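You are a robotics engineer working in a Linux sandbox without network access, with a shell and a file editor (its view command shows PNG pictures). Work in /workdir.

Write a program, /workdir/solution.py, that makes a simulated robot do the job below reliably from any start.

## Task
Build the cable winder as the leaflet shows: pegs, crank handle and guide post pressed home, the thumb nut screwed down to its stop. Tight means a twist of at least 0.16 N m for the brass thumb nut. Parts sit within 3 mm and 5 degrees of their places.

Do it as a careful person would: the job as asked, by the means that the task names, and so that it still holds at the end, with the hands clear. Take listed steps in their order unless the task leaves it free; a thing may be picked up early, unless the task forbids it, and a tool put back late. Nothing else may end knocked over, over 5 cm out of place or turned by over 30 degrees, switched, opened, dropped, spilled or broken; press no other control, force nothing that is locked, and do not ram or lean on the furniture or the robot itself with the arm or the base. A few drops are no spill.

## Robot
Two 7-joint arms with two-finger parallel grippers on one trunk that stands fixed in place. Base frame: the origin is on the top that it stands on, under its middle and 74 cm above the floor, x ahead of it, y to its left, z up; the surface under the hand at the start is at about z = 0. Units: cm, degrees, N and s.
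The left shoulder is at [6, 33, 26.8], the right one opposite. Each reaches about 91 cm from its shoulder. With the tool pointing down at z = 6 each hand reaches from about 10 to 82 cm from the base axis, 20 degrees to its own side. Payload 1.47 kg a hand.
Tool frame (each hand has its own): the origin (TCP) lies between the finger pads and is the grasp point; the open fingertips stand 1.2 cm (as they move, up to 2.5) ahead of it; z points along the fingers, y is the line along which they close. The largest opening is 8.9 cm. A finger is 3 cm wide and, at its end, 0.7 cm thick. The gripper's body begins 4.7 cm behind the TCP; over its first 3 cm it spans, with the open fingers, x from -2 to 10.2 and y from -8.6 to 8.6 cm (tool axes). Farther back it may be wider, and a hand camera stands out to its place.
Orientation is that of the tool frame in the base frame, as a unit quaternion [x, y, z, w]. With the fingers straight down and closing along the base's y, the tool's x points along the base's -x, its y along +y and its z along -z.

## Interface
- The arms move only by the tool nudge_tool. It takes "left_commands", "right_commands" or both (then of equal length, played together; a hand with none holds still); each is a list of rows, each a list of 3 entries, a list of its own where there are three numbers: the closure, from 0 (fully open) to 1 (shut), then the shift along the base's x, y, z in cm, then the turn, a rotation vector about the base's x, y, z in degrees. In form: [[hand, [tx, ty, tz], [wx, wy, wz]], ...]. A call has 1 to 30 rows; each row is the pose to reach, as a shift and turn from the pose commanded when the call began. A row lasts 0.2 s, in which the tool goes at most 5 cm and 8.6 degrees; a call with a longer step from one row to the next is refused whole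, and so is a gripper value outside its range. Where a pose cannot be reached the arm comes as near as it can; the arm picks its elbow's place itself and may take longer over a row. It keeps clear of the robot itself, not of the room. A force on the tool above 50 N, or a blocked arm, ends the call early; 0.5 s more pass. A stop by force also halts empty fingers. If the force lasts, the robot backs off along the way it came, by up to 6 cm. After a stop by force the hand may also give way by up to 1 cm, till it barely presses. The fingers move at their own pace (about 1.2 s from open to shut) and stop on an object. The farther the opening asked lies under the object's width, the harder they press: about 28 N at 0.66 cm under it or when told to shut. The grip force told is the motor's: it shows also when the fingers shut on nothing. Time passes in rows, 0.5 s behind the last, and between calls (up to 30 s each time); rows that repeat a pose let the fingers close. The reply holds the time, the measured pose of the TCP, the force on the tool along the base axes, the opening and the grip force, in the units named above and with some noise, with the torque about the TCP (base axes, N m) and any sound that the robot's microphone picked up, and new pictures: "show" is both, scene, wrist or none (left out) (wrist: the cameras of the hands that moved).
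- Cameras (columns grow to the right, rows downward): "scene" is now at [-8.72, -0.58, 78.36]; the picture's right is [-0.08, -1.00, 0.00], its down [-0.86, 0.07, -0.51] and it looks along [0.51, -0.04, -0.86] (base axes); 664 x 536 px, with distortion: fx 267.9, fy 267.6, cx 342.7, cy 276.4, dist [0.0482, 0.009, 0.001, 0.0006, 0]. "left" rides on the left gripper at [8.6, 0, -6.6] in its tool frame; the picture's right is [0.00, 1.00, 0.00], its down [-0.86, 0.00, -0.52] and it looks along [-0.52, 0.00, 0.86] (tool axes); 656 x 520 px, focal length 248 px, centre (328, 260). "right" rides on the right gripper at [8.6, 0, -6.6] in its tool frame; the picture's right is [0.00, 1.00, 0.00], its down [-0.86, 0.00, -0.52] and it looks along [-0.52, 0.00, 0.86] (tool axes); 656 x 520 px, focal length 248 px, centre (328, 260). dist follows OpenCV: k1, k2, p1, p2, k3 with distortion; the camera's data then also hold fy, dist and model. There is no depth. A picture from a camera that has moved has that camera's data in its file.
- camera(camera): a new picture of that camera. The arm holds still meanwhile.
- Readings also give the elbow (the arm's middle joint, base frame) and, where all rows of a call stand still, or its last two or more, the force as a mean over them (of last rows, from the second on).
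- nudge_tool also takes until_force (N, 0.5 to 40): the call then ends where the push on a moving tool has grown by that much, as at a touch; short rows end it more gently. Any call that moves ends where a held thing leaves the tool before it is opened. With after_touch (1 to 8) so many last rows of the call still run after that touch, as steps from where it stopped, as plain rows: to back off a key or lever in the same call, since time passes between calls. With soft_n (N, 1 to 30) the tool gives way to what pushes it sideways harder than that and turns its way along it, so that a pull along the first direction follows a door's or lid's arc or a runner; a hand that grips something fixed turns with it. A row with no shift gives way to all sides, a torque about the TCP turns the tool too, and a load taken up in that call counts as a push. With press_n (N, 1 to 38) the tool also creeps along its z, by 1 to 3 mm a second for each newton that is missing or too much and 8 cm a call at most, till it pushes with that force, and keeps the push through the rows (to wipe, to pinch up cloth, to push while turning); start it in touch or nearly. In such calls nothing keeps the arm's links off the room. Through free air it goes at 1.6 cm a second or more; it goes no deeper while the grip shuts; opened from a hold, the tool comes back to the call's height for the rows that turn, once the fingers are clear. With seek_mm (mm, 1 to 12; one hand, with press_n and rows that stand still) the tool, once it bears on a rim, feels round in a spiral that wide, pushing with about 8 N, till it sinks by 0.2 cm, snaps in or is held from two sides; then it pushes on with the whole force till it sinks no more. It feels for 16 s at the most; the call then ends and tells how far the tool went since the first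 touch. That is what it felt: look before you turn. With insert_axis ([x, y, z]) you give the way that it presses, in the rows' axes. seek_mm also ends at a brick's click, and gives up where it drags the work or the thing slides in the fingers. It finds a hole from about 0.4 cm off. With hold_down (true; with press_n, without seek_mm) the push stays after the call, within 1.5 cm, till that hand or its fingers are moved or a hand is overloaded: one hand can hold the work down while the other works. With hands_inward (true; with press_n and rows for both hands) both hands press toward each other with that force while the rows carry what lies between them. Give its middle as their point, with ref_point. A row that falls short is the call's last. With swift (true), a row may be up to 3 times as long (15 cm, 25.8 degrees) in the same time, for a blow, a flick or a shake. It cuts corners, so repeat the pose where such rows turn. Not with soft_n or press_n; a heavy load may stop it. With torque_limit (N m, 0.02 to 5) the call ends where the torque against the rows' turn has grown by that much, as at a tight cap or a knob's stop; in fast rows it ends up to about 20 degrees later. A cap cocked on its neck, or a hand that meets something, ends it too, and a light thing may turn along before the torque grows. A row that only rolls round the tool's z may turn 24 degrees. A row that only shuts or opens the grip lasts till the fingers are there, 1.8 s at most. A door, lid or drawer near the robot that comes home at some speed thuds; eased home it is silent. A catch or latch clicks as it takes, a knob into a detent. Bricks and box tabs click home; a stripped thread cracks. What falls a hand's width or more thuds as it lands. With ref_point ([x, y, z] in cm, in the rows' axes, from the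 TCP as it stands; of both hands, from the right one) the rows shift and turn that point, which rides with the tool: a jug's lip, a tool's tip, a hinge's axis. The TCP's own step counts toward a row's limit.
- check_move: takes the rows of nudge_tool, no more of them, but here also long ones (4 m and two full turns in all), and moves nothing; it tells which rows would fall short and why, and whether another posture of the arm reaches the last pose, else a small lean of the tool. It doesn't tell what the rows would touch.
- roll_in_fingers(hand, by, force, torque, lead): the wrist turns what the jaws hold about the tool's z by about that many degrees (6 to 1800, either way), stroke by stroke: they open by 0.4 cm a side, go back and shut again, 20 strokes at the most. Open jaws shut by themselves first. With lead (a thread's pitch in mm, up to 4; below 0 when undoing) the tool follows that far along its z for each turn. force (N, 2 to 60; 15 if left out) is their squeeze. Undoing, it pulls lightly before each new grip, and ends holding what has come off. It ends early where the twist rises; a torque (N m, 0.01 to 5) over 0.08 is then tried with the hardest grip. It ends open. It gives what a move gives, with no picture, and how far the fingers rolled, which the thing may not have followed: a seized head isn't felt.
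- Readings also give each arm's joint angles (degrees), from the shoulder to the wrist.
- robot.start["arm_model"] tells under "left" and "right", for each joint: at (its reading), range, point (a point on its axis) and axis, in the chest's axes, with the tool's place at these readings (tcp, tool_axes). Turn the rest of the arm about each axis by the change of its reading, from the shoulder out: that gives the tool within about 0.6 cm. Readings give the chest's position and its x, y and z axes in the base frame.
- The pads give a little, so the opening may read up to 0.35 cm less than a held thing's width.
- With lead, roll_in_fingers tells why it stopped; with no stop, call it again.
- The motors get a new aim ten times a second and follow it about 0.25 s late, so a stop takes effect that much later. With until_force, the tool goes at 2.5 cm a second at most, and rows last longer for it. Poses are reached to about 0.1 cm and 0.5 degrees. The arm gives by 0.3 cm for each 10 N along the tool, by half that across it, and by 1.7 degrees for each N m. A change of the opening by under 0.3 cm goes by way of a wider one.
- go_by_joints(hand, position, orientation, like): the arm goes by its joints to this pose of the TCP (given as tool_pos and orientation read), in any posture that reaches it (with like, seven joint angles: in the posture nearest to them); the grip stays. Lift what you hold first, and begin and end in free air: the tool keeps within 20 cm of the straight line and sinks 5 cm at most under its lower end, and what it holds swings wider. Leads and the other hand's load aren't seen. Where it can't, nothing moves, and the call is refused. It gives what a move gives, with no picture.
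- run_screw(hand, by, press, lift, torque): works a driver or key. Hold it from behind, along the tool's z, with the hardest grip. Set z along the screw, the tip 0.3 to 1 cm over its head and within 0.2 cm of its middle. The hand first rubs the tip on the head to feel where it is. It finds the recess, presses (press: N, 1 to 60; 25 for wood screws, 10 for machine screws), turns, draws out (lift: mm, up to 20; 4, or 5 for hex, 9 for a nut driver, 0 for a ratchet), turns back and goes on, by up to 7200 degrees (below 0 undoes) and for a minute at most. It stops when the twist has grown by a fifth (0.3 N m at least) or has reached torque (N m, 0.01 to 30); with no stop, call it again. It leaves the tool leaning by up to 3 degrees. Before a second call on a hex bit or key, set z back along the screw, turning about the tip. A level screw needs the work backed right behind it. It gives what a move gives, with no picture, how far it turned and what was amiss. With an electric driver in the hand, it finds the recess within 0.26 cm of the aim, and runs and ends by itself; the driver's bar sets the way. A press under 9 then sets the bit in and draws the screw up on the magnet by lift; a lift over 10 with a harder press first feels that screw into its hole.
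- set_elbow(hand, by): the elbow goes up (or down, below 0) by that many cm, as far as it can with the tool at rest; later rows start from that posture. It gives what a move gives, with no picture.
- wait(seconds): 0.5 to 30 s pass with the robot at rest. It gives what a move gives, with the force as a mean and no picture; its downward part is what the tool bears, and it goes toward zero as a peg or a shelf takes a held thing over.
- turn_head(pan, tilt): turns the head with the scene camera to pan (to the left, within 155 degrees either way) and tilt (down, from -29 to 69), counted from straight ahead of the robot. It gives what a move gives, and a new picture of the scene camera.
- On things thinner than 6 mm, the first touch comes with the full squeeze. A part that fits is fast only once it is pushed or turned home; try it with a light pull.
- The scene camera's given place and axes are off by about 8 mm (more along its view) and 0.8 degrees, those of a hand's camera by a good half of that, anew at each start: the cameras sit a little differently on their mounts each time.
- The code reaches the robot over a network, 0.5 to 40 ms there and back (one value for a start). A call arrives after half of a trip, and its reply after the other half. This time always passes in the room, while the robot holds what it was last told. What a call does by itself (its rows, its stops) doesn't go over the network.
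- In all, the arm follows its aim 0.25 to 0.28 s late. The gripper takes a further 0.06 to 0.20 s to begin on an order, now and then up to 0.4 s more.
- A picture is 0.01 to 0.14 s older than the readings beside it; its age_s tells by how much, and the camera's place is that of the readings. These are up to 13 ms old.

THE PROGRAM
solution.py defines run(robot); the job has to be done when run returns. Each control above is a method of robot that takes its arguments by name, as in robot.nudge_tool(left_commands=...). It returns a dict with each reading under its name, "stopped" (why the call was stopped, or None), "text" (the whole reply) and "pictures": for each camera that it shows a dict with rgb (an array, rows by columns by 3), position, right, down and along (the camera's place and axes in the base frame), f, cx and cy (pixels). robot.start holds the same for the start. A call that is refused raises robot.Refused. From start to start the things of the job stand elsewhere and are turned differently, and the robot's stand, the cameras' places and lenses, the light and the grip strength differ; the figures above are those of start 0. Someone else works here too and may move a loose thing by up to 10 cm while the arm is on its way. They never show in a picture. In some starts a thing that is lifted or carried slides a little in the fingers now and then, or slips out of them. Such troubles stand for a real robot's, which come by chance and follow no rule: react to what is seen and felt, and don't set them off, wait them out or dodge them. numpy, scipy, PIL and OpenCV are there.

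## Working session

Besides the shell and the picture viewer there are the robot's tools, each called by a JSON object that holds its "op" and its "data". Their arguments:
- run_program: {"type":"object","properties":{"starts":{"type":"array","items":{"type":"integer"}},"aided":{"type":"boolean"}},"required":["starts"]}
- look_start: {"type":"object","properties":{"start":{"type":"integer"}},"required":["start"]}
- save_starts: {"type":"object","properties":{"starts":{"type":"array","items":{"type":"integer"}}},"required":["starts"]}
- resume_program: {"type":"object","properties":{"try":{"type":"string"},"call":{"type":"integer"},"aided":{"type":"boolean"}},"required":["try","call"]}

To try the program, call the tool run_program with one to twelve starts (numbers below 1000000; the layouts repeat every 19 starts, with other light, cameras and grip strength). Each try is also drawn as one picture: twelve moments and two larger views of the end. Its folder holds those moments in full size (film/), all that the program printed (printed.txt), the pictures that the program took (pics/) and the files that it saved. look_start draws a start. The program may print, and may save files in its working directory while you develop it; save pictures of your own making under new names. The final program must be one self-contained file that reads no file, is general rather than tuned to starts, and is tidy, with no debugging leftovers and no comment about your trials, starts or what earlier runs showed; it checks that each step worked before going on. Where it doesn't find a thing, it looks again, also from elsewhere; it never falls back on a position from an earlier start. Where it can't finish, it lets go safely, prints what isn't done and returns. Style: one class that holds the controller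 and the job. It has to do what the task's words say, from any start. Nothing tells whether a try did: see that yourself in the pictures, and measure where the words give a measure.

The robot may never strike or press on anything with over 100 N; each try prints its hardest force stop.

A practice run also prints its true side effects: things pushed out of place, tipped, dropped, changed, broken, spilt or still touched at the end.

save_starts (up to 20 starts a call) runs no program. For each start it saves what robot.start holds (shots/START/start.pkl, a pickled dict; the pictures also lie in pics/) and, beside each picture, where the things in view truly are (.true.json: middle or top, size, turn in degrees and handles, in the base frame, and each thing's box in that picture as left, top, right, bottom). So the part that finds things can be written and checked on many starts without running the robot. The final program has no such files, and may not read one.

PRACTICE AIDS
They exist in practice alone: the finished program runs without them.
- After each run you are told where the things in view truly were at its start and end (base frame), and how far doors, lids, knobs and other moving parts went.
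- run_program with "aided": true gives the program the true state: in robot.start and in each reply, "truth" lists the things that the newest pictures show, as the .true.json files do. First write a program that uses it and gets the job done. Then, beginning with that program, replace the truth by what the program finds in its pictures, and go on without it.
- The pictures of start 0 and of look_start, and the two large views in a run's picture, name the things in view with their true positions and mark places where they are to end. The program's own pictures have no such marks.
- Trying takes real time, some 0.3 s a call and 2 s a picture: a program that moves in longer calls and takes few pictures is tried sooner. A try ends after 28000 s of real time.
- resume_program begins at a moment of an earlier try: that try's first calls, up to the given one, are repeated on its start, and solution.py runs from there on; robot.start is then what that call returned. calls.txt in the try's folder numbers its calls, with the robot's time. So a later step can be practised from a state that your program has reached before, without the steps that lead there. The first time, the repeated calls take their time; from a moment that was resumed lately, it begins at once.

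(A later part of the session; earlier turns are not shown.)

{"op": "run_program", "data": {"starts": [5,17,13,14,15,16,18,24,36,22,21,34], "aided": true}}

```text
start 5: the program ran to its end; ended at 1181 s after 652 calls; force stops 0; side effects: none; picture: runs/021_start5/film.png
truly, at the start (base frame, cm): winder foot middle [20.9, -36.2, 5.8], turned 180.0 degrees; orange bearing ring middle [36.5, -41.6, 0.6], turned -46.0 degrees; blue disc middle [14.5, -17.8, 1.6], turned -147.0 degrees; yellow disc middle [33.0, -13.9, 1.3], turned -179.0 degrees; winding peg middle [35.0, -21.7, 2.7], turned 160.0 degrees; winding peg middle [39.1, -36.2, 2.7], turned -45.0 degrees; winding peg middle [9.7, -59.8, 2.7], turned -35.0 degrees; winding peg middle [35.7, -29.9, 2.7], turned 9.0 degrees; brass thumb nut middle [45.7, -45.7, 0.7], turned 129.0 degrees; red crank handle middle [48.2, -33.3, 2.7], turned 176.0 degrees; black guide post middle [18.4, -44.8, 3.6], turned -148.0 degrees; black fuse cap middle [41.5, -1.5, 1.3], turned 90.0 degrees; ceramic fuse middle [42.8, 5.5, 2.0], turned 90.0 degrees; purple cell middle [43.9, 11.5, 3.5], turned -90.0 degrees; green blanking plug middle [39.8, 12.0, 2.4], turned 90.0 degrees; purple cell middle [47.7, 11.5, 3.5], turned 90.0 degrees
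truly, at the end (base frame, cm): winder foot middle [21.1, -36.3, 5.8], turned -179.0 degrees; orange bearing ring middle [23.6, -36.2, 2.4], turned -48.0 degrees; blue disc middle [23.6, -36.2, 4.6], turned 180.0 degrees; yellow disc middle [23.6, -36.2, 8.9], turned 179.0 degrees; winding peg middle [20.6, -36.2, 5.8], turned 109.0 degrees; winding peg middle [23.6, -39.3, 5.9], turned -60.0 degrees; winding peg middle [26.6, -36.3, 5.9], turned 38.0 degrees; winding peg middle [23.6, -33.2, 5.8], turned 11.0 degrees; brass thumb nut middle [23.5, -36.2, 10.9], turned 176.0 degrees; red crank handle middle [21.2, -33.8, 10.4], turned -120.0 degrees; black guide post middle [32.1, -11.9, 3.6], turned -146.0 degrees; peg block middle [31.5, -54.5, 0.9], turned -90.0 degrees; small parts block middle [33.0, 64.5, 1.0], turned -90.0 degrees; cable winder leaflet middle [61.3, -39.3, 13.3], turned -93.0 degrees; battery case middle [29.5, 88.0, 1.1], turned -90.0 degrees; plug block middle [42.8, 26.0, 1.8], turned -90.0 degrees
8 nudge r 9 [31.82, -12.07, 8.83] F [-0.2, -0.2, -0.1] w 1.79 24.0 e56 until_force=6  
   646 t1169 nudge r 1 [31.93, -11.98, 7.58] F [0.1, -0.4, 0.7] w 1.79 24.5 e56 until_force=6  
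   647 t1172 nudge r 13 [31.96, -11.93, 6.82] F [-0.2, -0.9, 0.2] w 1.79 24.3 e56 until_force=2 stopped in row 11 (right hand): the force on the tool changed by as mu 
   648 t1173 nudge r 3 [31.94, -11.91, 6.82] F [0.4, -1.5, -0.2] w 3.57 0.1 e56  
   649 t1175 nudge r 8 [32.05, -11.99, 17.4] F [-0.3, 0.4, 0.4] w 3.57 0.0 e54  
FINISH 
RECOVER 
   650 t1176 nudge r 3 [32.04, -12.01, 17.36] F [0.2, -0.3, -0.3] w 3.57 0.1 e54  
   651 t1177 nudge r 1 [32.01, -12.01, 17.51] F [0.5, -0.4, 0.5] w 3.57 0.1 e54  
   652 t1180 nudge r 15 [29.87, -56.05, 30.0] F [0.4, 0.3, 0.5] w 3.57 0.2 e55  
Not done: post
cpu 81

start 17: the program ran to its end; ended at 740 s after 363 calls; force stops 0; side effects: none; picture: runs/021_start17/film.png
truly, at the start (base frame, cm): winder foot middle [30.2, -0.7, 5.8], turned -162.0 degrees; orange bearing ring middle [31.5, 14.5, 0.6], turned 67.0 degrees; blue disc middle [12.5, 17.1, 1.6], turned 75.0 degrees; yellow disc middle [35.9, 23.9, 1.3], turned -85.0 degrees; winding peg middle [39.9, -12.0, 2.7], turned 16.0 degrees; winding peg middle [26.6, -30.0, 2.7], turned 139.0 degrees; winding peg middle [49.8, -23.8, 2.7], turned 106.0 degrees; winding peg middle [33.1, -9.9, 0.7], turned 1.0 degrees; brass thumb nut middle [44.4, -3.9, 0.7], turned -95.0 degrees; red crank handle middle [16.5, -18.1, 2.7], turned -90.0 degrees; black guide post middle [15.4, -21.8, 3.6], turned -178.0 degrees; light switch rocker middle [73.5, -42.0, 45.3], turned to 7.0 degrees (shut -7.0, open 7.0); cable winder leaflet middle [61.3, 6.1, 13.3], turned -95.0 degrees; peg block middle [31.5, -19.5, 0.9], turned -90.0 degrees; black fuse cap middle [41.5, 33.5, 1.3], turned 90.0 degrees; ceramic fuse middle [42.8, 40.5, 2.0], turned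 90.0 degrees
truly, at the end (base frame, cm): winder foot middle [30.2, -0.7, 5.8], turned -162.0 degrees; blue disc middle [32.5, 0.0, 4.6], turned 112.0 degrees; yellow disc middle [32.5, 0.0, 8.9], turned -159.0 degrees; winding peg middle [29.7, -1.1, 5.9], turned 19.0 degrees; winding peg middle [35.3, 1.0, 5.9], turned 172.0 degrees; winding peg middle [33.6, -2.8, 5.9], turned 139.0 degrees; brass thumb nut middle [32.5, 0.0, 10.9], turned -98.0 degrees; red crank handle middle [29.4, 1.4, 10.4], turned -28.0 degrees; black guide post middle [24.5, -2.7, 4.2], turned 49.0 degrees; silver battery charger middle [39.8, 56.0, 3.4], turned 90.0 degrees; green blanking plug middle [39.8, 47.0, 2.4], turned 90.0 degrees; purple cell middle [43.9, 46.5, 3.5], turned -90.0 degrees; plug block middle [42.8, 61.0, 1.8], turned -90.0 degrees; purple cell middle [47.7, 46.5, 3.5], turned 90.0 degrees; black fuse cap middle [41.5, 33.5, 1.3], turned 90.0 degrees; charging bar leaflet middle [62.9, 59.0, 13.3], turned -90.0 degrees
truly, parts that move: light switch rocker turns from -7 (shut) to 7 (open) degrees: 7 at the start, 7 to 7 on the way, 7 at the end
ss_n=13  snap
   357 t728 nudge l 3 [24.35, -3.0, 7.83] F [0.5, -0.5, -0.6] w 2.72 0.0 e54  
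   358 t730 nudge l 7 [24.37, -2.92, 16.95] F [0.5, 0.0, 0.3] w 2.72 0.0 e56  
   359 t731 nudge l 1 [24.38, -2.94, 16.92] F [-0.5, -0.7, 0.1] w 2.72 0.0 e56 show=wrist  
  * is_seated ('post', True, array([ 0.04, -0.02, -0.04,  0.  ])) ['0.77/100']
The post is mounted.
  * complete [32.54  0.04] -162.3 spool -158.6 ['0.77/100']
FINISH 
RECOVER 
   360 t732 nudge l 3 [24.37, -2.93, 16.92] F [-0.1, 0.3, 0.7] w 2.72 0.1 e56  
   361 t733 nudge l 1 [24.38, -3.02, 17.48] F [0.4, 0.0, -0.6] w 2.72 0.0 e56  
   362 t738 nudge l 20 [35.88, 38.82, 26.02] F [-0.5, -0.6, 0.2] w 2.72 0.0 e55  
   363 t740 nudge l 10 [30.12, 55.92, 30.01] F [-0.2, 0.9, -0.1] w 2.72 0.1 e55  
The cable winder is built.
cpu 61

start 13: the program ran to its end; ended at 671 s after 331 calls; force stops 0; side effects: none; picture: runs/021_start13/film.png
truly, at the start (base frame, cm): winder foot middle [25.1, -1.7, 5.8], turned -85.0 degrees; orange bearing ring middle [10.6, 2.5, 0.6], turned 106.0 degrees; blue disc middle [17.2, 21.0, 1.6], turned 112.0 degrees; yellow disc middle [36.1, 24.4, 1.3], turned -107.0 degrees; winding peg middle [14.7, -11.1, 2.7], turned 174.0 degrees; winding peg middle [26.5, -31.5, 2.7], turned 42.0 degrees; winding peg middle [39.0, -16.6, 2.7], turned -52.0 degrees; brass thumb nut middle [27.0, 15.7, 0.7], turned 78.0 degrees; red crank handle middle [11.8, 8.8, 2.7], turned 32.0 degrees; black guide post middle [9.9, -15.2, 3.6], turned 100.0 degrees; peg block middle [26.5, -19.5, 0.9], turned -90.0 degrees; cable winder leaflet middle [58.2, 6.3, 13.3], turned -90.0 degrees; black fuse cap middle [36.5, 33.5, 1.3], turned 90.0 degrees; purple cell middle [38.9, 46.5, 3.5], turned -90.0 degrees; purple cell middle [42.7, 46.5, 3.5], turned 90.0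 degrees; green blanking plug middle [34.8, 47.0, 2.4], turned 90.0 degrees
truly, at the end (base frame, cm): winder foot middle [25.0, -1.7, 5.8], turned -85.0 degrees; blue disc middle [24.8, 0.7, 4.6], turned 100.0 degrees; yellow disc middle [24.8, 0.7, 8.9], turned -80.0 degrees; winding peg middle [25.4, -2.2, 5.9], turned -162.0 degrees; winding peg middle [21.9, 0.2, 5.9], turned 35.0 degrees; winding peg middle [27.8, 1.2, 5.9], turned -16.0 degrees; brass thumb nut middle [24.8, 0.7, 10.9], turned 64.0 degrees; red crank handle middle [22.9, -2.1, 10.4], turned 65.0 degrees; black guide post middle [25.6, -7.7, 4.2], turned 14.0 degrees; silver battery charger middle [34.8, 56.0, 3.4], turned 90.0 degrees; green blanking plug middle [34.8, 47.0, 2.4], turned 90.0 degrees; purple cell middle [38.9, 46.5, 3.5], turned -90.0 degrees; plug block middle [37.8, 61.0, 1.8], turned -90.0 degrees; purple cell middle [42.7, 46.5, 3.5], turned 90.0 degrees; charging bar leaflet middle [57.8, 59.0, 13.3], turned -90.0 degrees; black fuse cap middle [36.5, 33.5, 1.3], turned 90.0 degrees
55 press_n=13  snap
   325 t660 nudge l 3 [25.57, -7.71, 7.5] F [0.7, -0.2, -0.3] w 2.76 0.0 e54  
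   326 t662 nudge l 7 [25.58, -7.65, 16.89] F [-0.4, 0.0, -0.4] w 2.76 0.1 e56  
   327 t662 nudge l 1 [25.59, -7.69, 16.91] F [-0.5, 0.8, 0.7] w 2.76 0.1 e56 show=wrist  
  * is_seated ('post', True, array([ 0.01,  0.01, -0.03,  0.  ])) ['0.89/93']
The post is mounted.
  * complete [24.79  0.72] -84.8 spool -80.3 ['0.89/93']
FINISH 
RECOVER 
   328 t664 nudge l 3 [25.59, -7.69, 16.9] F [0.0, 0.6, -0.6] w 2.76 0.1 e56  
   329 t665 nudge l 1 [25.58, -7.66, 17.52] F [0.5, 0.0, -0.7] w 2.76 0.1 e56  
   330 t670 nudge l 20 [31.13, 53.46, 29.39] F [-0.3, -1.1, 0.2] w 2.76 0.1 e54  
   331 t671 nudge l 2 [30.04, 55.97, 30.01] F [0.1, 0.4, -0.8] w 2.76 0.0 e55  
The cable winder is built.
cpu 50

start 14: the program ran to its end; ended at 683 s after 329 calls; force stops 0; side effects: none; picture: runs/021_start14/film.png
truly, at the start (base frame, cm): winder foot middle [28.7, -5.0, 5.8], turned -87.0 degrees; orange bearing ring middle [42.8, 4.7, 0.6], turned 150.0 degrees; blue disc middle [30.4, 16.2, 1.6], turned -64.0 degrees; yellow disc middle [44.5, 16.7, 1.3], turned -114.0 degrees; winding peg middle [19.5, -11.9, 2.7], turned 143.0 degrees; winding peg middle [22.6, -18.5, 2.7], turned -18.0 degrees; winding peg middle [16.4, -27.0, 2.7], turned -59.0 degrees; winding peg middle [11.4, -15.8, 2.7], turned -50.0 degrees; brass thumb nut middle [40.6, -7.4, 0.7], turned 14.0 degrees; red crank handle middle [41.2, -21.4, 2.7], turned -143.0 degrees; black guide post middle [41.6, -15.5, 3.6], turned 165.0 degrees; cable winder leaflet middle [62.4, -4.0, 13.3], turned -90.0 degrees; black fuse cap middle [41.5, 28.5, 1.3], turned 90.0 degrees; peg block middle [31.5, -24.5, 0.9], turned -90.0 degrees; light switch rocker middle [73.5, -47.0, 45.3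], turned to 7.0 degrees (shut -7.0, open 7.0); ceramic fuse middle [42.8, 35.5, 2.0], turned 90.0 degrees
truly, at the end (base frame, cm): winder foot middle [28.7, -5.0, 5.8], turned -87.0 degrees; blue disc middle [28.6, -2.6, 4.6], turned -88.0 degrees; yellow disc middle [28.6, -2.6, 8.9], turned -88.0 degrees; winding peg middle [28.7, -5.5, 5.9], turned 160.0 degrees; winding peg middle [31.6, -2.4, 5.9], turned 1.0 degrees; winding peg middle [28.5, 0.5, 5.9], turned -26.0 degrees; winding peg middle [25.6, -2.6, 5.9], turned -157.0 degrees; brass thumb nut middle [28.6, -2.6, 10.9], turned 29.0 degrees; red crank handle middle [26.4, -5.0, 10.4], turned -140.0 degrees; black guide post middle [29.1, -10.9, 4.2], turned -176.0 degrees; silver battery charger middle [39.8, 51.0, 3.4], turned 90.0 degrees; plug block middle [42.8, 56.0, 1.8], turned -90.0 degrees; green blanking plug middle [39.8, 42.0, 2.4], turned 90.0 degrees; purple cell middle [43.9, 41.5, 3.5], turned -90.0 degrees; purple cell middle [47.7, 41.5, 3.5], turned 90.0 degrees; ceramic fuse middle [42.8, 35.5, 2.0], turned 90.0 degrees
truly, parts that move: light switch rocker turns from -7 (shut) to 7 (open) degrees: 7 at the start, 7 to 7 on the way, 7 at the end
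s_n=13  snap
   323 t672 nudge r 3 [29.08, -11.01, 7.52] F [0.2, -0.6, 1.0] w 2.83 0.0 e56  
   324 t674 nudge r 7 [29.07, -11.05, 16.96] F [-0.1, 0.0, 0.2] w 2.83 0.1 e55  
   325 t675 nudge r 1 [29.08, -11.04, 16.93] F [0.8, -0.5, 0.1] w 2.83 0.0 e55 show=wrist  
  * is_seated ('post', True, array([ 0.01, -0.  , -0.15,  0.  ])) ['0.95/81']
The post is mounted.
  * complete [28.62 -2.6 ] -87.0 spool -87.8 ['0.95/81']
FINISH 
RECOVER 
   326 t676 nudge r 3 [29.07, -11.04, 16.93] F [-0.6, 0.9, -0.9] w 2.83 0.1 e55  
   327 t677 nudge r 1 [29.06, -11.08, 17.49] F [0.1, 0.2, -0.3] w 2.83 0.0 e55  
   328 t682 nudge r 20 [31.65, -51.82, 28.91] F [-0.4, -0.7, 0.6] w 2.83 0.1 e54  
   329 t683 nudge r 3 [30.01, -55.91, 29.92] F [0.1, 0.8, 0.4] w 2.83 0.1 e55  
The cable winder is built.
cpu 50

start 15: the program ran to its end; ended at 959 s after 527 calls; force stops 0; side effects: none; picture: runs/021_start15/film.png
truly, at the start (base frame, cm): winder foot middle [26.3, 2.1, 5.8], turned -89.0 degrees; orange bearing ring middle [15.6, -2.9, 0.6], turned 60.0 degrees; blue disc middle [9.8, 19.9, 1.6], turned 58.0 degrees; yellow disc middle [29.6, 20.5, 1.3], turned 115.0 degrees; winding peg middle [34.2, -6.9, 2.7], turned 165.0 degrees; winding peg middle [27.7, -29.8, 0.7], turned -179.0 degrees; winding peg middle [8.6, -18.7, 2.7], turned -176.0 degrees; winding peg middle [14.1, -15.4, 2.7], turned -161.0 degrees; brass thumb nut middle [35.8, -1.6, 0.7], turned 71.0 degrees; red crank handle middle [40.1, -18.8, 2.7], turned 42.0 degrees; black guide post middle [7.9, -5.0, 3.6], turned -58.0 degrees; cable winder leaflet middle [56.7, 2.7, 13.3], turned -90.0 degrees; peg block middle [26.5, -19.5, 0.9], turned -90.0 degrees; black fuse cap middle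 [36.5, 33.5, 1.3], turned 90.0 degrees; ceramic fuse middle [37.8, 40.5, 2.0], turned 90.0 degrees
truly, at the end (base frame, cm): winder foot middle [26.3, 2.2, 5.8], turned -89.0 degrees; blue disc middle [26.3, 4.6, 4.6], turned 90.0 degrees; yellow disc middle [26.3, 4.6, 8.9], turned -90.0 degrees; winding peg middle [26.4, 1.6, 5.9], turned 179.0 degrees; winding peg middle [23.3, 4.6, 5.9], turned 2.0 degrees; winding peg middle [29.3, 4.6, 5.9], turned -123.0 degrees; brass thumb nut middle [26.3, 4.6, 10.9], turned 85.0 degrees; red crank handle middle [24.0, 2.2, 10.4], turned 89.0 degrees; black guide post middle [26.4, -3.8, 4.2], turned -60.0 degrees; silver battery charger middle [34.8, 56.0, 3.4], turned 90.0 degrees; green blanking plug middle [34.8, 47.0, 2.4], turned 90.0 degrees; purple cell middle [38.9, 46.5, 3.5], turned -90.0 degrees; plug block middle [37.8, 61.0, 1.8], turned -90.0 degrees; purple cell middle [42.7, 46.5, 3.5], turned 90.0 degrees; charging bar leaflet middle [57.9, 59.0, 13.3], turned -90.0 degrees; black fuse cap middle [36.5, 33.5, 1.3], turned 90.0 degrees
 20.4 e45 press_n=13  snap
   521 t948 nudge l 3 [26.38, -3.87, 7.57] F [1.1, -0.2, -0.1] w 2.83 0.0 e45  
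   522 t950 nudge l 7 [26.43, -3.8, 16.97] F [-1.6, 0.3, 0.2] w 2.83 0.1 e48  
   523 t951 nudge l 1 [26.45, -3.8, 16.9] F [0.2, 0.1, -0.2] w 2.83 0.1 e48 show=wrist  
  * is_seated ('post', True, array([ 0.  ,  0.  , -0.05,  0.  ])) ['0.85/93']
The post is mounted.
  * complete [26.34  4.71] -89.5 spool -89.4 ['0.85/93']
FINISH 
RECOVER 
   524 t953 nudge l 3 [26.45, -3.8, 16.9] F [0.2, -0.1, 0.0] w 2.83 0.1 e48  
   525 t953 nudge l 1 [26.44, -3.8, 17.45] F [-0.1, 0.6, -0.1] w 2.83 0.2 e48  
   526 t958 nudge l 20 [31.14, 53.5, 29.41] F [0.8, -0.2, 0.4] w 2.83 0.0 e53  
   527 t959 nudge l 2 [29.97, 56.04, 29.99] F [1.2, 0.8, 0.0] w 2.83 0.0 e53  
The cable winder is built.
cpu 98

start 16: the program ran to its end; ended at 1164 s after 883 calls; force stops 0; side effects: none; picture: runs/021_start16/film.png
truly, at the start (base frame, cm): winder foot middle [16.9, 3.4, 5.8], turned 152.0 degrees; orange bearing ring middle [30.1, 1.6, 0.6], turned 88.0 degrees; blue disc middle [23.4, 23.4, 1.6], turned 171.0 degrees; yellow disc middle [38.0, 14.8, 1.3], turned -89.0 degrees; winding peg middle [8.5, -19.3, 2.7], turned -56.0 degrees; winding peg middle [38.1, -2.2, 2.7], turned -8.0 degrees; winding peg middle [42.6, -28.6, 2.7], turned 89.0 degrees; winding peg middle [13.5, -27.2, 2.7], turned 49.0 degrees; brass thumb nut middle [33.2, -6.5, 0.7], turned -126.0 degrees; red crank handle middle [37.5, -23.3, 2.7], turned -179.0 degrees; black guide post middle [34.4, -0.2, 3.6], turned -3.0 degrees; cable winder leaflet middle [55.3, -4.0, 13.3], turned -92.0 degrees; black fuse cap middle [36.5, 33.5, 1.3], turned 90.0 degrees; peg block middle [26.5, -19.5, 0.9], turned -90.0 degrees; ceramic fuse middle [37.8, 40.5, 2.0], turned 90.0 degrees;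 purple cell middle [42.7, 46.5, 3.5], turned 90.0 degrees
truly, at the end (base frame, cm): winder foot middle [16.8, 3.4, 5.8], turned 151.0 degrees; blue disc middle [18.9, 2.3, 4.6], turned 146.0 degrees; yellow disc middle [38.0, 14.8, 1.3], turned -89.0 degrees; winding peg middle [16.5, 4.0, 5.9], turned -58.0 degrees; winding peg middle [21.4, 0.6, 5.9], turned -27.0 degrees; winding peg middle [17.3, -0.2, 5.8], turned 34.0 degrees; winding peg middle [13.5, -27.2, 2.7], turned 49.0 degrees; brass thumb nut middle [33.2, -6.5, 0.7], turned -126.0 degrees; red crank handle middle [37.5, -23.3, 2.7], turned -179.0 degrees; black guide post middle [34.4, -0.2, 3.6], turned -3.0 degrees; silver battery charger middle [34.8, 56.0, 3.4], turned 90.0 degrees; green blanking plug middle [34.8, 47.0, 2.4], turned 90.0 degrees; purple cell middle [38.9, 46.5, 3.5], turned -90.0 degrees; plug block middle [37.8, 61.0, 1.8], turned -90.0 degrees; purple cell middle [42.7, 46.5, 3.5], turned 90.0 degrees; ceramic fuse middle [37.8, 40.5, 2.0], turned 90.0 degrees
her arm; short by 13.4 cm and 0.0 degrees; 
   879 check left_ left hand would fall short: row 6, 7, 8 (row 6: the arm would meet the other arm; short by 1.6 cm and 0.0 degr
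   880 check left_ left hand would fall short: row 5, 8 (row 5: the arm is stretched; short by 2.1 cm and 2.0 degrees; no clear p
   881 check left_ left hand would fall short: row 5, 8 (row 5: the arm is stretched; short by 1.2 cm and 3.0 degrees; no clear p
   882 check right right hand would fall short: row 7 (row 7: the arm would meet the robot's body; short by 13.2 cm and 0.0 degre
   883 check right right hand would fall short: row 7 (row 7: the arm would meet the robot's body; short by 5.4 cm and 0.0 degree
Trouble: no peg is found within reach.
FINISH 
RECOVER 
Not done: peg, yellow, nut, handle, post
cpu 121

start 18: the program ran to its end; ended at 681 s after 322 calls; force stops 0; side effects: none; picture: runs/021_start18/film.png
truly, at the start (base frame, cm): winder foot middle [30.6, -4.4, 5.8], turned -2.0 degrees; orange bearing ring middle [43.5, -10.4, 0.6], turned 83.0 degrees; blue disc middle [24.8, 11.0, 1.6], turned 161.0 degrees; yellow disc middle [38.0, 12.3, 1.3], turned -19.0 degrees; winding peg middle [46.9, -5.3, 2.7], turned -84.0 degrees; winding peg middle [27.9, -12.7, 2.7], turned -55.0 degrees; winding peg middle [18.2, -19.2, 2.7], turned 177.0 degrees; winding peg middle [46.1, -31.2, 2.7], turned 125.0 degrees; brass thumb nut middle [37.4, -14.0, 0.7], turned 65.0 degrees; red crank handle middle [28.9, -24.4, 3.5], turned 105.0 degrees; black guide post middle [31.6, -12.6, 3.6], turned 14.0 degrees; cable winder leaflet middle [62.2, -2.2, 13.3], turned -88.0 degrees; peg block middle [31.5, -24.5, 0.9], turned -90.0 degrees; black fuse cap middle [41.5, 28.5, 1.3], turned 90.0 degrees; ceramic fuse middle [42.8, 35.5, 2.0], turned 90.0 degrees; light switch rocker middle [73.5, -47.0, 45.3], turned to 7.0 degrees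 (shut -7.0, open 7.0)
truly, at the end (base frame, cm): winder foot middle [30.5, -4.4, 5.8], turned -2.0 degrees; blue disc middle [28.1, -4.3, 4.6], turned 179.0 degrees; yellow disc middle [28.1, -4.3, 8.9], turned -1.0 degrees; winding peg middle [28.1, -7.3, 5.9], turned -102.0 degrees; winding peg middle [25.1, -4.2, 5.9], turned -73.0 degrees; winding peg middle [31.1, -4.3, 5.9], turned -150.0 degrees; brass thumb nut middle [28.1, -4.3, 10.9], turned 67.0 degrees; red crank handle middle [30.5, -6.7, 10.4], turned 128.0 degrees; black guide post middle [36.6, -4.6, 4.2], turned 56.0 degrees; silver battery charger middle [39.8, 51.0, 3.4], turned 90.0 degrees; plug block middle [42.8, 56.0, 1.8], turned -90.0 degrees; green blanking plug middle [39.8, 42.0, 2.4], turned 90.0 degrees; purple cell middle [43.9, 41.5, 3.5], turned -90.0 degrees; purple cell middle [47.7, 41.5, 3.5], turned 90.0 degrees; charging bar leaflet middle [62.8, 54.0, 13.3], turned -90.0 degrees; black fuse cap middle [41.5, 28.5, 1.3], turned 90.0 degrees
truly, parts that move: light switch rocker turns from -7 (shut) to 7 (open) degrees: 7 at the start, 7 to 7 on the way, 7 at the end

   316 t670 nudge r 8 [36.59, -4.62, 7.53] F [-2.0, -2.9, 13.2] w 1.8 22.2 e56 press_n=13  snap
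   317 t672 nudge r 3 [36.59, -4.62, 7.53] F [-0.3, -0.3, 0.9] w 2.78 0.1 e56  
   318 t674 nudge r 7 [36.54, -4.72, 16.93] F [-0.3, 0.1, -0.8] w 2.78 0.0 e57  
   319 t675 nudge r 1 [36.54, -4.71, 16.89] F [-0.1, 1.1, -0.9] w 2.78 0.0 e57 show=wrist  
  * is_seated ('post', True, array([-0.01, -0.  , -0.01,  0.  ])) ['0.90/93']
The post is mounted.
  * complete [28.02 -4.31] -2.2 spool -0.2 ['0.90/93']
FINISH 
RECOVER 
   320 t676 nudge r 3 [36.54, -4.71, 16.89] F [0.2, 0.4, -0.4] w 2.78 0.1 e57  
   321 t677 nudge r 1 [36.52, -4.71, 17.53] F [-0.1, 1.1, 0.0] w 2.78 0.0 e57  
   322 t681 nudge r 16 [30.01, -56.04, 29.97] F [-0.3, -0.7, -0.3] w 2.78 0.1 e50  
The cable winder is built.
cpu 49

start 24: the program ran to its end; ended at 1452 s after 789 calls; force stops 0; side effects: none; picture: runs/021_start24/film.png
truly, at the start (base frame, cm): winder foot middle [20.9, -36.2, 5.8], turned 180.0 degrees; orange bearing ring middle [36.5, -41.6, 0.6], turned -46.0 degrees; blue disc middle [14.5, -17.8, 1.6], turned -147.0 degrees; yellow disc middle [33.0, -13.9, 1.3], turned -179.0 degrees; winding peg middle [35.0, -21.7, 2.7], turned 160.0 degrees; winding peg middle [39.1, -36.2, 2.7], turned -45.0 degrees; winding peg middle [9.7, -59.8, 2.7], turned -35.0 degrees; winding peg middle [35.7, -29.9, 2.7], turned 9.0 degrees; brass thumb nut middle [45.7, -45.7, 0.7], turned 129.0 degrees; red crank handle middle [48.2, -33.3, 2.7], turned 176.0 degrees; black guide post middle [18.4, -44.8, 3.6], turned -148.0 degrees; purple cell middle [47.7, 11.5, 3.5], turned 90.0 degrees; ceramic fuse middle [42.8, 5.5, 2.0], turned 90.0 degrees; purple cell middle [43.9, 11.5, 3.5], turned -90.0 degrees; black fuse cap middle [41.5, -1.5, 1.3], turned 90.0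 degrees; green blanking plug middle [39.8, 12.0, 2.4], turned 90.0 degrees
truly, at the end (base frame, cm): winder foot middle [21.2, -36.2, 5.8], turned 179.0 degrees; blue disc middle [23.6, -36.3, 4.6], turned 177.0 degrees; yellow disc middle [23.6, -36.3, 8.9], turned 178.0 degrees; winding peg middle [26.6, -36.4, 5.9], turned 123.0 degrees; winding peg middle [23.5, -39.3, 5.9], turned -61.0 degrees; winding peg middle [23.7, -33.3, 5.8], turned 10.0 degrees; brass thumb nut middle [23.6, -36.2, 10.9], turned 85.0 degrees; red crank handle middle [21.3, -33.8, 10.4], turned -139.0 degrees; black guide post middle [32.2, -12.0, 3.6], turned -55.0 degrees; peg block middle [31.5, -54.5, 0.9], turned -90.0 degrees; small parts block middle [33.0, 64.5, 1.0], turned -90.0 degrees; cable winder leaflet middle [61.3, -39.3, 13.3], turned -93.0 degrees; battery case middle [29.5, 88.0, 1.1], turned -90.0 degrees; plug block middle [42.8, 26.0, 1.8], turned -90.0 degrees; silver battery charger middle [39.8, 21.0, 3.4], turned 90.0 degrees; orange case lid middle [42.0, 88.0, 0.9], turned -90.0 degrees
force=6  
   782 t1438 nudge l 1 [31.9, -11.99, 7.63] F [-0.2, 0.0, 0.1] w 1.79 16.7 e37 until_force=6  
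   783 t1440 nudge l 13 [32.06, -11.97, 6.96] F [-0.5, 0.2, 0.0] w 1.79 17.1 e36 until_force=2 stopped in row 8 (left hand): the force on the tool changed by as much 
   784 t1442 nudge l 3 [32.06, -11.98, 6.96] F [-0.2, -0.2, 0.4] w 3.6 0.1 e36  
   785 t1444 nudge l 8 [32.16, -12.04, 17.56] F [-0.9, 1.3, 1.0] w 3.6 0.2 e40  
FINISH 
RECOVER 
   786 t1445 nudge l 3 [32.12, -12.03, 17.52] F [0.3, -0.6, 0.5] w 3.6 0.0 e40  
   787 t1446 nudge l 1 [32.12, -12.03, 17.52] F [-0.4, 0.0, 0.2] w 3.6 0.2 e40  
   788 t1451 nudge l 20 [31.52, 53.09, 29.41] F [-0.1, 1.6, -0.7] w 3.6 0.1 e30  
   789 t1452 nudge l 2 [29.98, 55.88, 29.77] F [0.0, -0.4, -0.1] w 3.6 0.1 e29  
Not done: post
cpu 120

start 36: the program ran to its end; ended at 833 s after 382 calls; force stops 0; side effects: none; picture: runs/021_start36/film.png
truly, at the start (base frame, cm): winder foot middle [30.2, -0.7, 5.8], turned -162.0 degrees; orange bearing ring middle [31.5, 14.5, 0.6], turned 67.0 degrees; blue disc middle [12.5, 17.1, 1.6], turned 75.0 degrees; yellow disc middle [35.9, 23.9, 1.3], turned -85.0 degrees; winding peg middle [39.9, -12.0, 2.7], turned 17.0 degrees; winding peg middle [26.6, -30.0, 2.7], turned 139.0 degrees; winding peg middle [49.8, -23.8, 2.7], turned 106.0 degrees; winding peg middle [33.1, -9.9, 0.7], turned 1.0 degrees; brass thumb nut middle [44.4, -3.8, 0.7], turned -95.0 degrees; red crank handle middle [16.5, -18.1, 2.7], turned -90.0 degrees; black guide post middle [15.4, -21.8, 3.6], turned -178.0 degrees; cable winder leaflet middle [61.3, 6.1, 13.3], turned -95.0 degrees; peg block middle [31.5, -19.5, 0.9], turned -90.0 degrees; black fuse cap middle [41.5, 33.5, 1.3], turned 90.0 degrees; ceramic fuse middle [42.8, 40.5, 2.0], turned 90.0 degrees
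truly, at the end (base frame, cm): winder foot middle [30.2, -0.7, 5.8], turned -162.0 degrees; blue disc middle [32.5, 0.0, 4.6], turned 109.0 degrees; yellow disc middle [32.5, 0.0, 8.9], turned -161.0 degrees; winding peg middle [29.7, -1.0, 5.9], turned 18.0 degrees; winding peg middle [35.4, 1.0, 5.9], turned -84.0 degrees; winding peg middle [33.5, -2.9, 5.9], turned 139.0 degrees; winding peg middle [31.5, 2.8, 5.9], turned -128.0 degrees; brass thumb nut middle [32.5, 0.0, 10.9], turned -105.0 degrees; red crank handle middle [29.5, 1.5, 10.4], turned -28.0 degrees; black guide post middle [24.5, -2.6, 4.2], turned -161.0 degrees; silver battery charger middle [39.8, 56.0, 3.4], turned 90.0 degrees; green blanking plug middle [39.8, 47.0, 2.4], turned 90.0 degrees; purple cell middle [43.9, 46.5, 3.5], turned -90.0 degrees; plug block middle [42.8, 61.0, 1.8], turned -90.0 degrees; purple cell middle [47.7, 46.5, 3.5], turned 90.0 degrees; black fuse cap middle [41.5, 33.5, 1.3], turned 90.0 degrees
e56 press_n=13  snap
   376 t822 nudge l 3 [24.5, -2.64, 7.45] F [-1.0, 0.4, 0.1] w 2.82 0.2 e56  
   377 t824 nudge l 7 [24.36, -2.57, 17.01] F [-0.1, 0.0, 0.6] w 2.82 0.1 e56  
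   378 t825 nudge l 1 [24.37, -2.59, 16.99] F [0.0, -0.3, 0.1] w 2.82 0.1 e57 show=wrist  
  * is_seated ('post', True, array([ 0.  , -0.  , -0.01, -0.  ])) ['0.98/93']
The post is mounted.
  * complete [32.59 -0.01] -162.4 spool -161.0 ['0.98/93']
FINISH 
RECOVER 
   379 t827 nudge l 3 [24.36, -2.59, 16.99] F [1.1, 0.4, 0.4] w 2.82 0.0 e57  
   380 t827 nudge l 1 [24.39, -2.57, 17.4] F [0.3, 1.0, 0.3] w 2.82 0.1 e56  
   381 t832 nudge l 20 [29.94, 55.99, 29.98] F [-0.6, 0.7, 0.5] w 2.82 0.0 e54  
   382 t833 nudge l 1 [30.02, 55.98, 30.02] F [-0.1, 0.5, -0.3] w 2.82 0.1 e54  
The cable winder is built.
cpu 113

start 22: the program ran to its end; ended at 772 s after 357 calls; force stops 0; side effects: none; picture: runs/021_start22/film.png
truly, at the start (base frame, cm): winder foot middle [23.4, 1.5, 5.8], turned 176.0 degrees; orange bearing ring middle [43.0, -0.2, 0.6], turned 53.0 degrees; blue disc middle [16.6, 17.3, 1.6], turned 8.0 degrees; yellow disc middle [35.9, 23.0, 1.3], turned -115.0 degrees; winding peg middle [9.8, -10.9, 2.7], turned -130.0 degrees; winding peg middle [34.3, -3.1, 2.7], turned -18.0 degrees; winding peg middle [15.2, -9.5, 2.7], turned 14.0 degrees; winding peg middle [28.5, 9.7, 2.7], turned -58.0 degrees; brass thumb nut middle [40.0, -26.1, 0.7], turned 173.0 degrees; red crank handle middle [44.3, -14.7, 2.7], turned 132.0 degrees; black guide post middle [29.7, -25.8, 0.9], turned -7.0 degrees; cable winder leaflet middle [57.4, 1.0, 13.3], turned -90.0 degrees; peg block middle [30.9, -14.9, 0.9], turned -87.0 degrees; light switch rocker middle [68.5, -42.0, 45.3], turned to 7.0 degrees (shut -7.0, open 7.0); black fuse cap middle [36.5, 33.5, 1.3], turned 90.0 degrees; ceramic fuse middle [37.8, 40.5, 2.0], turned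 90.0 degrees
truly, at the end (base frame, cm): winder foot middle [23.5, 1.5, 5.8], turned 176.0 degrees; blue disc middle [25.9, 1.3, 4.6], turned -5.0 degrees; yellow disc middle [25.9, 1.3, 8.9], turned 174.0 degrees; winding peg middle [26.2, 4.3, 5.9], turned -73.0 degrees; winding peg middle [25.6, -1.7, 5.9], turned -23.0 degrees; winding peg middle [28.9, 1.0, 5.9], turned 40.0 degrees; winding peg middle [22.9, 1.6, 5.9], turned -95.0 degrees; brass thumb nut middle [25.8, 1.3, 10.9], turned -133.0 degrees; red crank handle middle [23.7, 4.0, 10.4], turned 175.0 degrees; black guide post middle [17.5, 1.9, 4.2], turned 10.0 degrees; silver battery charger middle [34.8, 56.0, 3.4], turned 90.0 degrees; green blanking plug middle [34.8, 47.0, 2.4], turned 90.0 degrees; purple cell middle [38.9, 46.5, 3.5], turned -90.0 degrees; plug block middle [37.8, 61.0, 1.8], turned -90.0 degrees; purple cell middle [42.7, 46.5, 3.5], turned 90.0 degrees; ceramic fuse middle [37.8, 40.5, 2.0], turned 90.0 degrees
truly, parts that move: light switch rocker turns from -7 (shut) to 7 (open) degrees: 7 at the start, 7 to 7 on the way, 7 at the end
21.4 e55 press_n=13  snap
   351 t758 nudge r 3 [16.17, 2.94, 8.07] F [0.3, -0.6, 0.7] w 2.84 0.1 e55  
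   352 t761 nudge r 7 [16.1, 2.81, 17.05] F [1.0, -0.6, 0.2] w 2.84 0.0 e56  
   353 t761 nudge r 1 [16.08, 2.89, 17.03] F [-0.2, -0.3, -0.4] w 2.84 0.1 e56 show=wrist  
  * is_seated ('post', True, array([0.01, 0.01, 0.13, 0.  ])) ['0.59/106']
The post is mounted.
  * complete [25.99  1.27] 176.1 spool 175.2 ['0.59/106']
FINISH 
RECOVER 
   354 t763 nudge r 3 [16.08, 2.89, 17.03] F [-0.8, 0.3, 0.1] w 2.84 0.1 e56  
   355 t764 nudge r 1 [16.07, 2.85, 17.49] F [0.5, 0.1, 0.5] w 2.84 0.1 e56  
   356 t768 nudge r 20 [36.1, -30.98, 24.5] F [0.2, -0.7, -0.4] w 2.84 0.0 e56  
   357 t772 nudge r 15 [30.1, -55.81, 30.22] F [0.2, -0.3, -0.4] w 2.84 0.0 e55  
The cable winder is built.
cpu 54

start 21: the program ran to its end; ended at 859 s after 424 calls; force stops 0; side effects: none; picture: runs/021_start21/film.png
truly, at the start (base frame, cm): winder foot middle [12.8, -2.8, 5.8], turned 93.0 degrees; orange bearing ring middle [30.5, 1.6, 0.6], turned 98.0 degrees; blue disc middle [14.9, 18.6, 1.6], turned 145.0 degrees; yellow disc middle [35.4, 21.9, 1.3], turned 103.0 degrees; winding peg middle [44.5, -18.7, 2.7], turned 133.0 degrees; winding peg middle [26.4, 5.7, 2.7], turned -148.0 degrees; winding peg middle [25.7, 22.7, 2.7], turned -40.0 degrees; winding peg middle [39.9, 2.1, 2.7], turned 31.0 degrees; brass thumb nut middle [24.7, -34.4, 0.7], turned -103.0 degrees; red crank handle middle [34.7, -22.9, 2.7], turned 141.0 degrees; black guide post middle [37.2, -4.9, 3.6], turned -104.0 degrees; cable winder leaflet middle [56.1, 6.0, 13.3], turned -91.0 degrees; peg block middle [26.5, -19.5, 0.9], turned -90.0 degrees; black fuse cap middle [36.5, 33.5, 1.3], turned 90.0 degrees; ceramic fuse middle [37.8, 40.5, 2.0], turned 90.0 degrees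; purple cell middle [38.9, 46.5, 3.5], turned -90.0 degrees
truly, at the end (base frame, cm): winder foot middle [11.9, -10.2, 5.8], turned 84.0 degrees; blue disc middle [11.7, -12.6, 4.6], turned -168.0 degrees; yellow disc middle [11.6, -12.5, 8.9], turned 102.0 degrees; winding peg middle [14.6, -12.0, 5.9], turned -175.0 degrees; winding peg middle [11.0, -9.6, 5.9], turned -118.0 degrees; winding peg middle [12.3, -15.5, 5.9], turned -88.0 degrees; winding peg middle [8.7, -13.2, 5.9], turned -8.0 degrees; brass thumb nut middle [11.7, -12.6, 10.9], turned -110.0 degrees; red crank handle middle [34.7, -22.9, 2.7], turned 141.0 degrees; black guide post middle [37.2, -4.9, 3.6], turned -104.0 degrees; peg block middle [26.5, -19.5, 0.9], turned -90.0 degrees
 fall short: row 1, 2, 3, 4, 5 (row 1: the arm would meet the other arm; short by 12.3 cm and 0
   419 check left_ left hand would fall short: row 1, 2, 3, 4, 5, 6 (row 1: the arm would meet the other arm; short by 12.3 cm an
   420 check left_ left hand would fall short: row 1, 2, 3, 4, 5 (row 1: the arm would meet the other arm; short by 12.3 cm and 0
   421 t856 nudge l 20 [11.89, -12.67, 15.41] F [0.0, 0.0, 0.4] w 0.58 0.0 e55  
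Trouble: the left hand fell short.
FINISH 
RECOVER 
   422 t857 nudge l 3 [11.89, -12.67, 15.41] F [1.5, -0.7, -0.4] w 0.58 0.0 e55  
   423 t858 nudge l 2 [11.89, -12.67, 15.41] F [0.2, -0.3, 1.1] w 0.58 0.1 e55  
   424 t859 nudge l 20 [11.89, -12.67, 15.41] F [-0.1, 0.1, 0.2] w 0.58 0.1 e55  
Trouble: the left hand fell short.
Not done: handle, post
cpu 54

start 34: the program ran to its end; ended at 847 s after 427 calls; force stops 0; side effects: none; picture: runs/021_start34/film.png
truly, at the start (base frame, cm): winder foot middle [26.3, 2.1, 5.8], turned -89.0 degrees; orange bearing ring middle [15.6, -2.9, 0.6], turned 60.0 degrees; blue disc middle [9.8, 19.9, 1.6], turned 58.0 degrees; yellow disc middle [29.6, 20.5, 1.3], turned 115.0 degrees; winding peg middle [34.2, -6.9, 2.7], turned 165.0 degrees; winding peg middle [27.7, -29.8, 0.7], turned -179.0 degrees; winding peg middle [8.6, -18.7, 2.7], turned -176.0 degrees; winding peg middle [14.1, -15.4, 2.7], turned -161.0 degrees; brass thumb nut middle [35.8, -1.6, 0.7], turned 71.0 degrees; red crank handle middle [40.1, -18.8, 2.7], turned 42.0 degrees; black guide post middle [7.9, -5.0, 3.6], turned -58.0 degrees; peg block middle [26.5, -19.5, 0.9], turned -90.0 degrees; cable winder leaflet middle [56.7, 2.7, 13.3], turned -90.0 degrees; black fuse cap middle [36.5, 33.5, 1.3], turned 90.0 degrees; light switch rocker middle [68.5, -42.0, 45.3], turned to 7.0 degrees (shut -7.0, open 7.0)
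truly, at the end (base frame, cm): winder foot middle [26.3, 2.1, 5.8], turned -89.0 degrees; blue disc middle [26.2, 4.5, 4.6], turned 89.0 degrees; yellow disc middle [26.3, 4.5, 8.9], turned -91.0 degrees; winding peg middle [26.2, 1.5, 5.9], turned 179.0 degrees; winding peg middle [23.3, 4.6, 5.9], turned -23.0 degrees; winding peg middle [29.3, 4.5, 5.9], turned -131.0 degrees; brass thumb nut middle [26.2, 4.5, 10.9], turned 29.0 degrees; red crank handle middle [23.9, 2.2, 10.4], turned 87.0 degrees; black guide post middle [26.4, -4.0, 4.2], turned -59.0 degrees; silver battery charger middle [34.8, 56.0, 3.4], turned 90.0 degrees; green blanking plug middle [34.8, 47.0, 2.4], turned 90.0 degrees; purple cell middle [38.9, 46.5, 3.5], turned -90.0 degrees; plug block middle [37.8, 61.0, 1.8], turned -90.0 degrees; purple cell middle [42.7, 46.5, 3.5], turned 90.0 degrees; charging bar leaflet middle [57.9, 59.0, 13.3], turned -90.0 degrees; black fuse cap middle [36.5, 33.5, 1.3], turned 90.0 degrees
truly, parts that move: light switch rocker turns from -7 (shut) to 7 (open) degrees: 7 at the start, 7 to 7 on the way, 7 at the end
7 e55 press_n=13  snap
   421 t836 nudge l 3 [26.49, -4.1, 7.43] F [-0.2, 0.4, 0.4] w 2.84 0.0 e55  
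   422 t838 nudge l 7 [26.23, -3.99, 16.86] F [-0.5, 0.0, 0.1] w 2.84 0.0 e57  
   423 t839 nudge l 1 [26.24, -4.0, 16.83] F [0.1, -0.7, 0.3] w 2.84 0.1 e57 show=wrist  
  * is_seated ('post', True, array([ 0.01, -0.  , -0.16,  0.  ])) ['0.74/81']
The post is mounted.
  * complete [26.25  4.58] -88.7 spool -90.9 ['0.74/81']
FINISH 
RECOVER 
   424 t840 nudge l 3 [26.24, -4.0, 16.83] F [0.0, 0.1, -1.0] w 2.84 0.1 e57  
   425 t841 nudge l 1 [26.26, -3.99, 17.46] F [-0.3, 0.2, -0.9] w 2.84 0.0 e56  
   426 t846 nudge l 20 [31.05, 53.69, 29.39] F [0.3, 0.2, -0.3] w 2.84 0.0 e54  
   427 t847 nudge l 2 [30.09, 56.07, 29.84] F [0.3, 0.2, -0.2] w 2.84 0.1 e55  
The cable winder is built.
cpu 83
```

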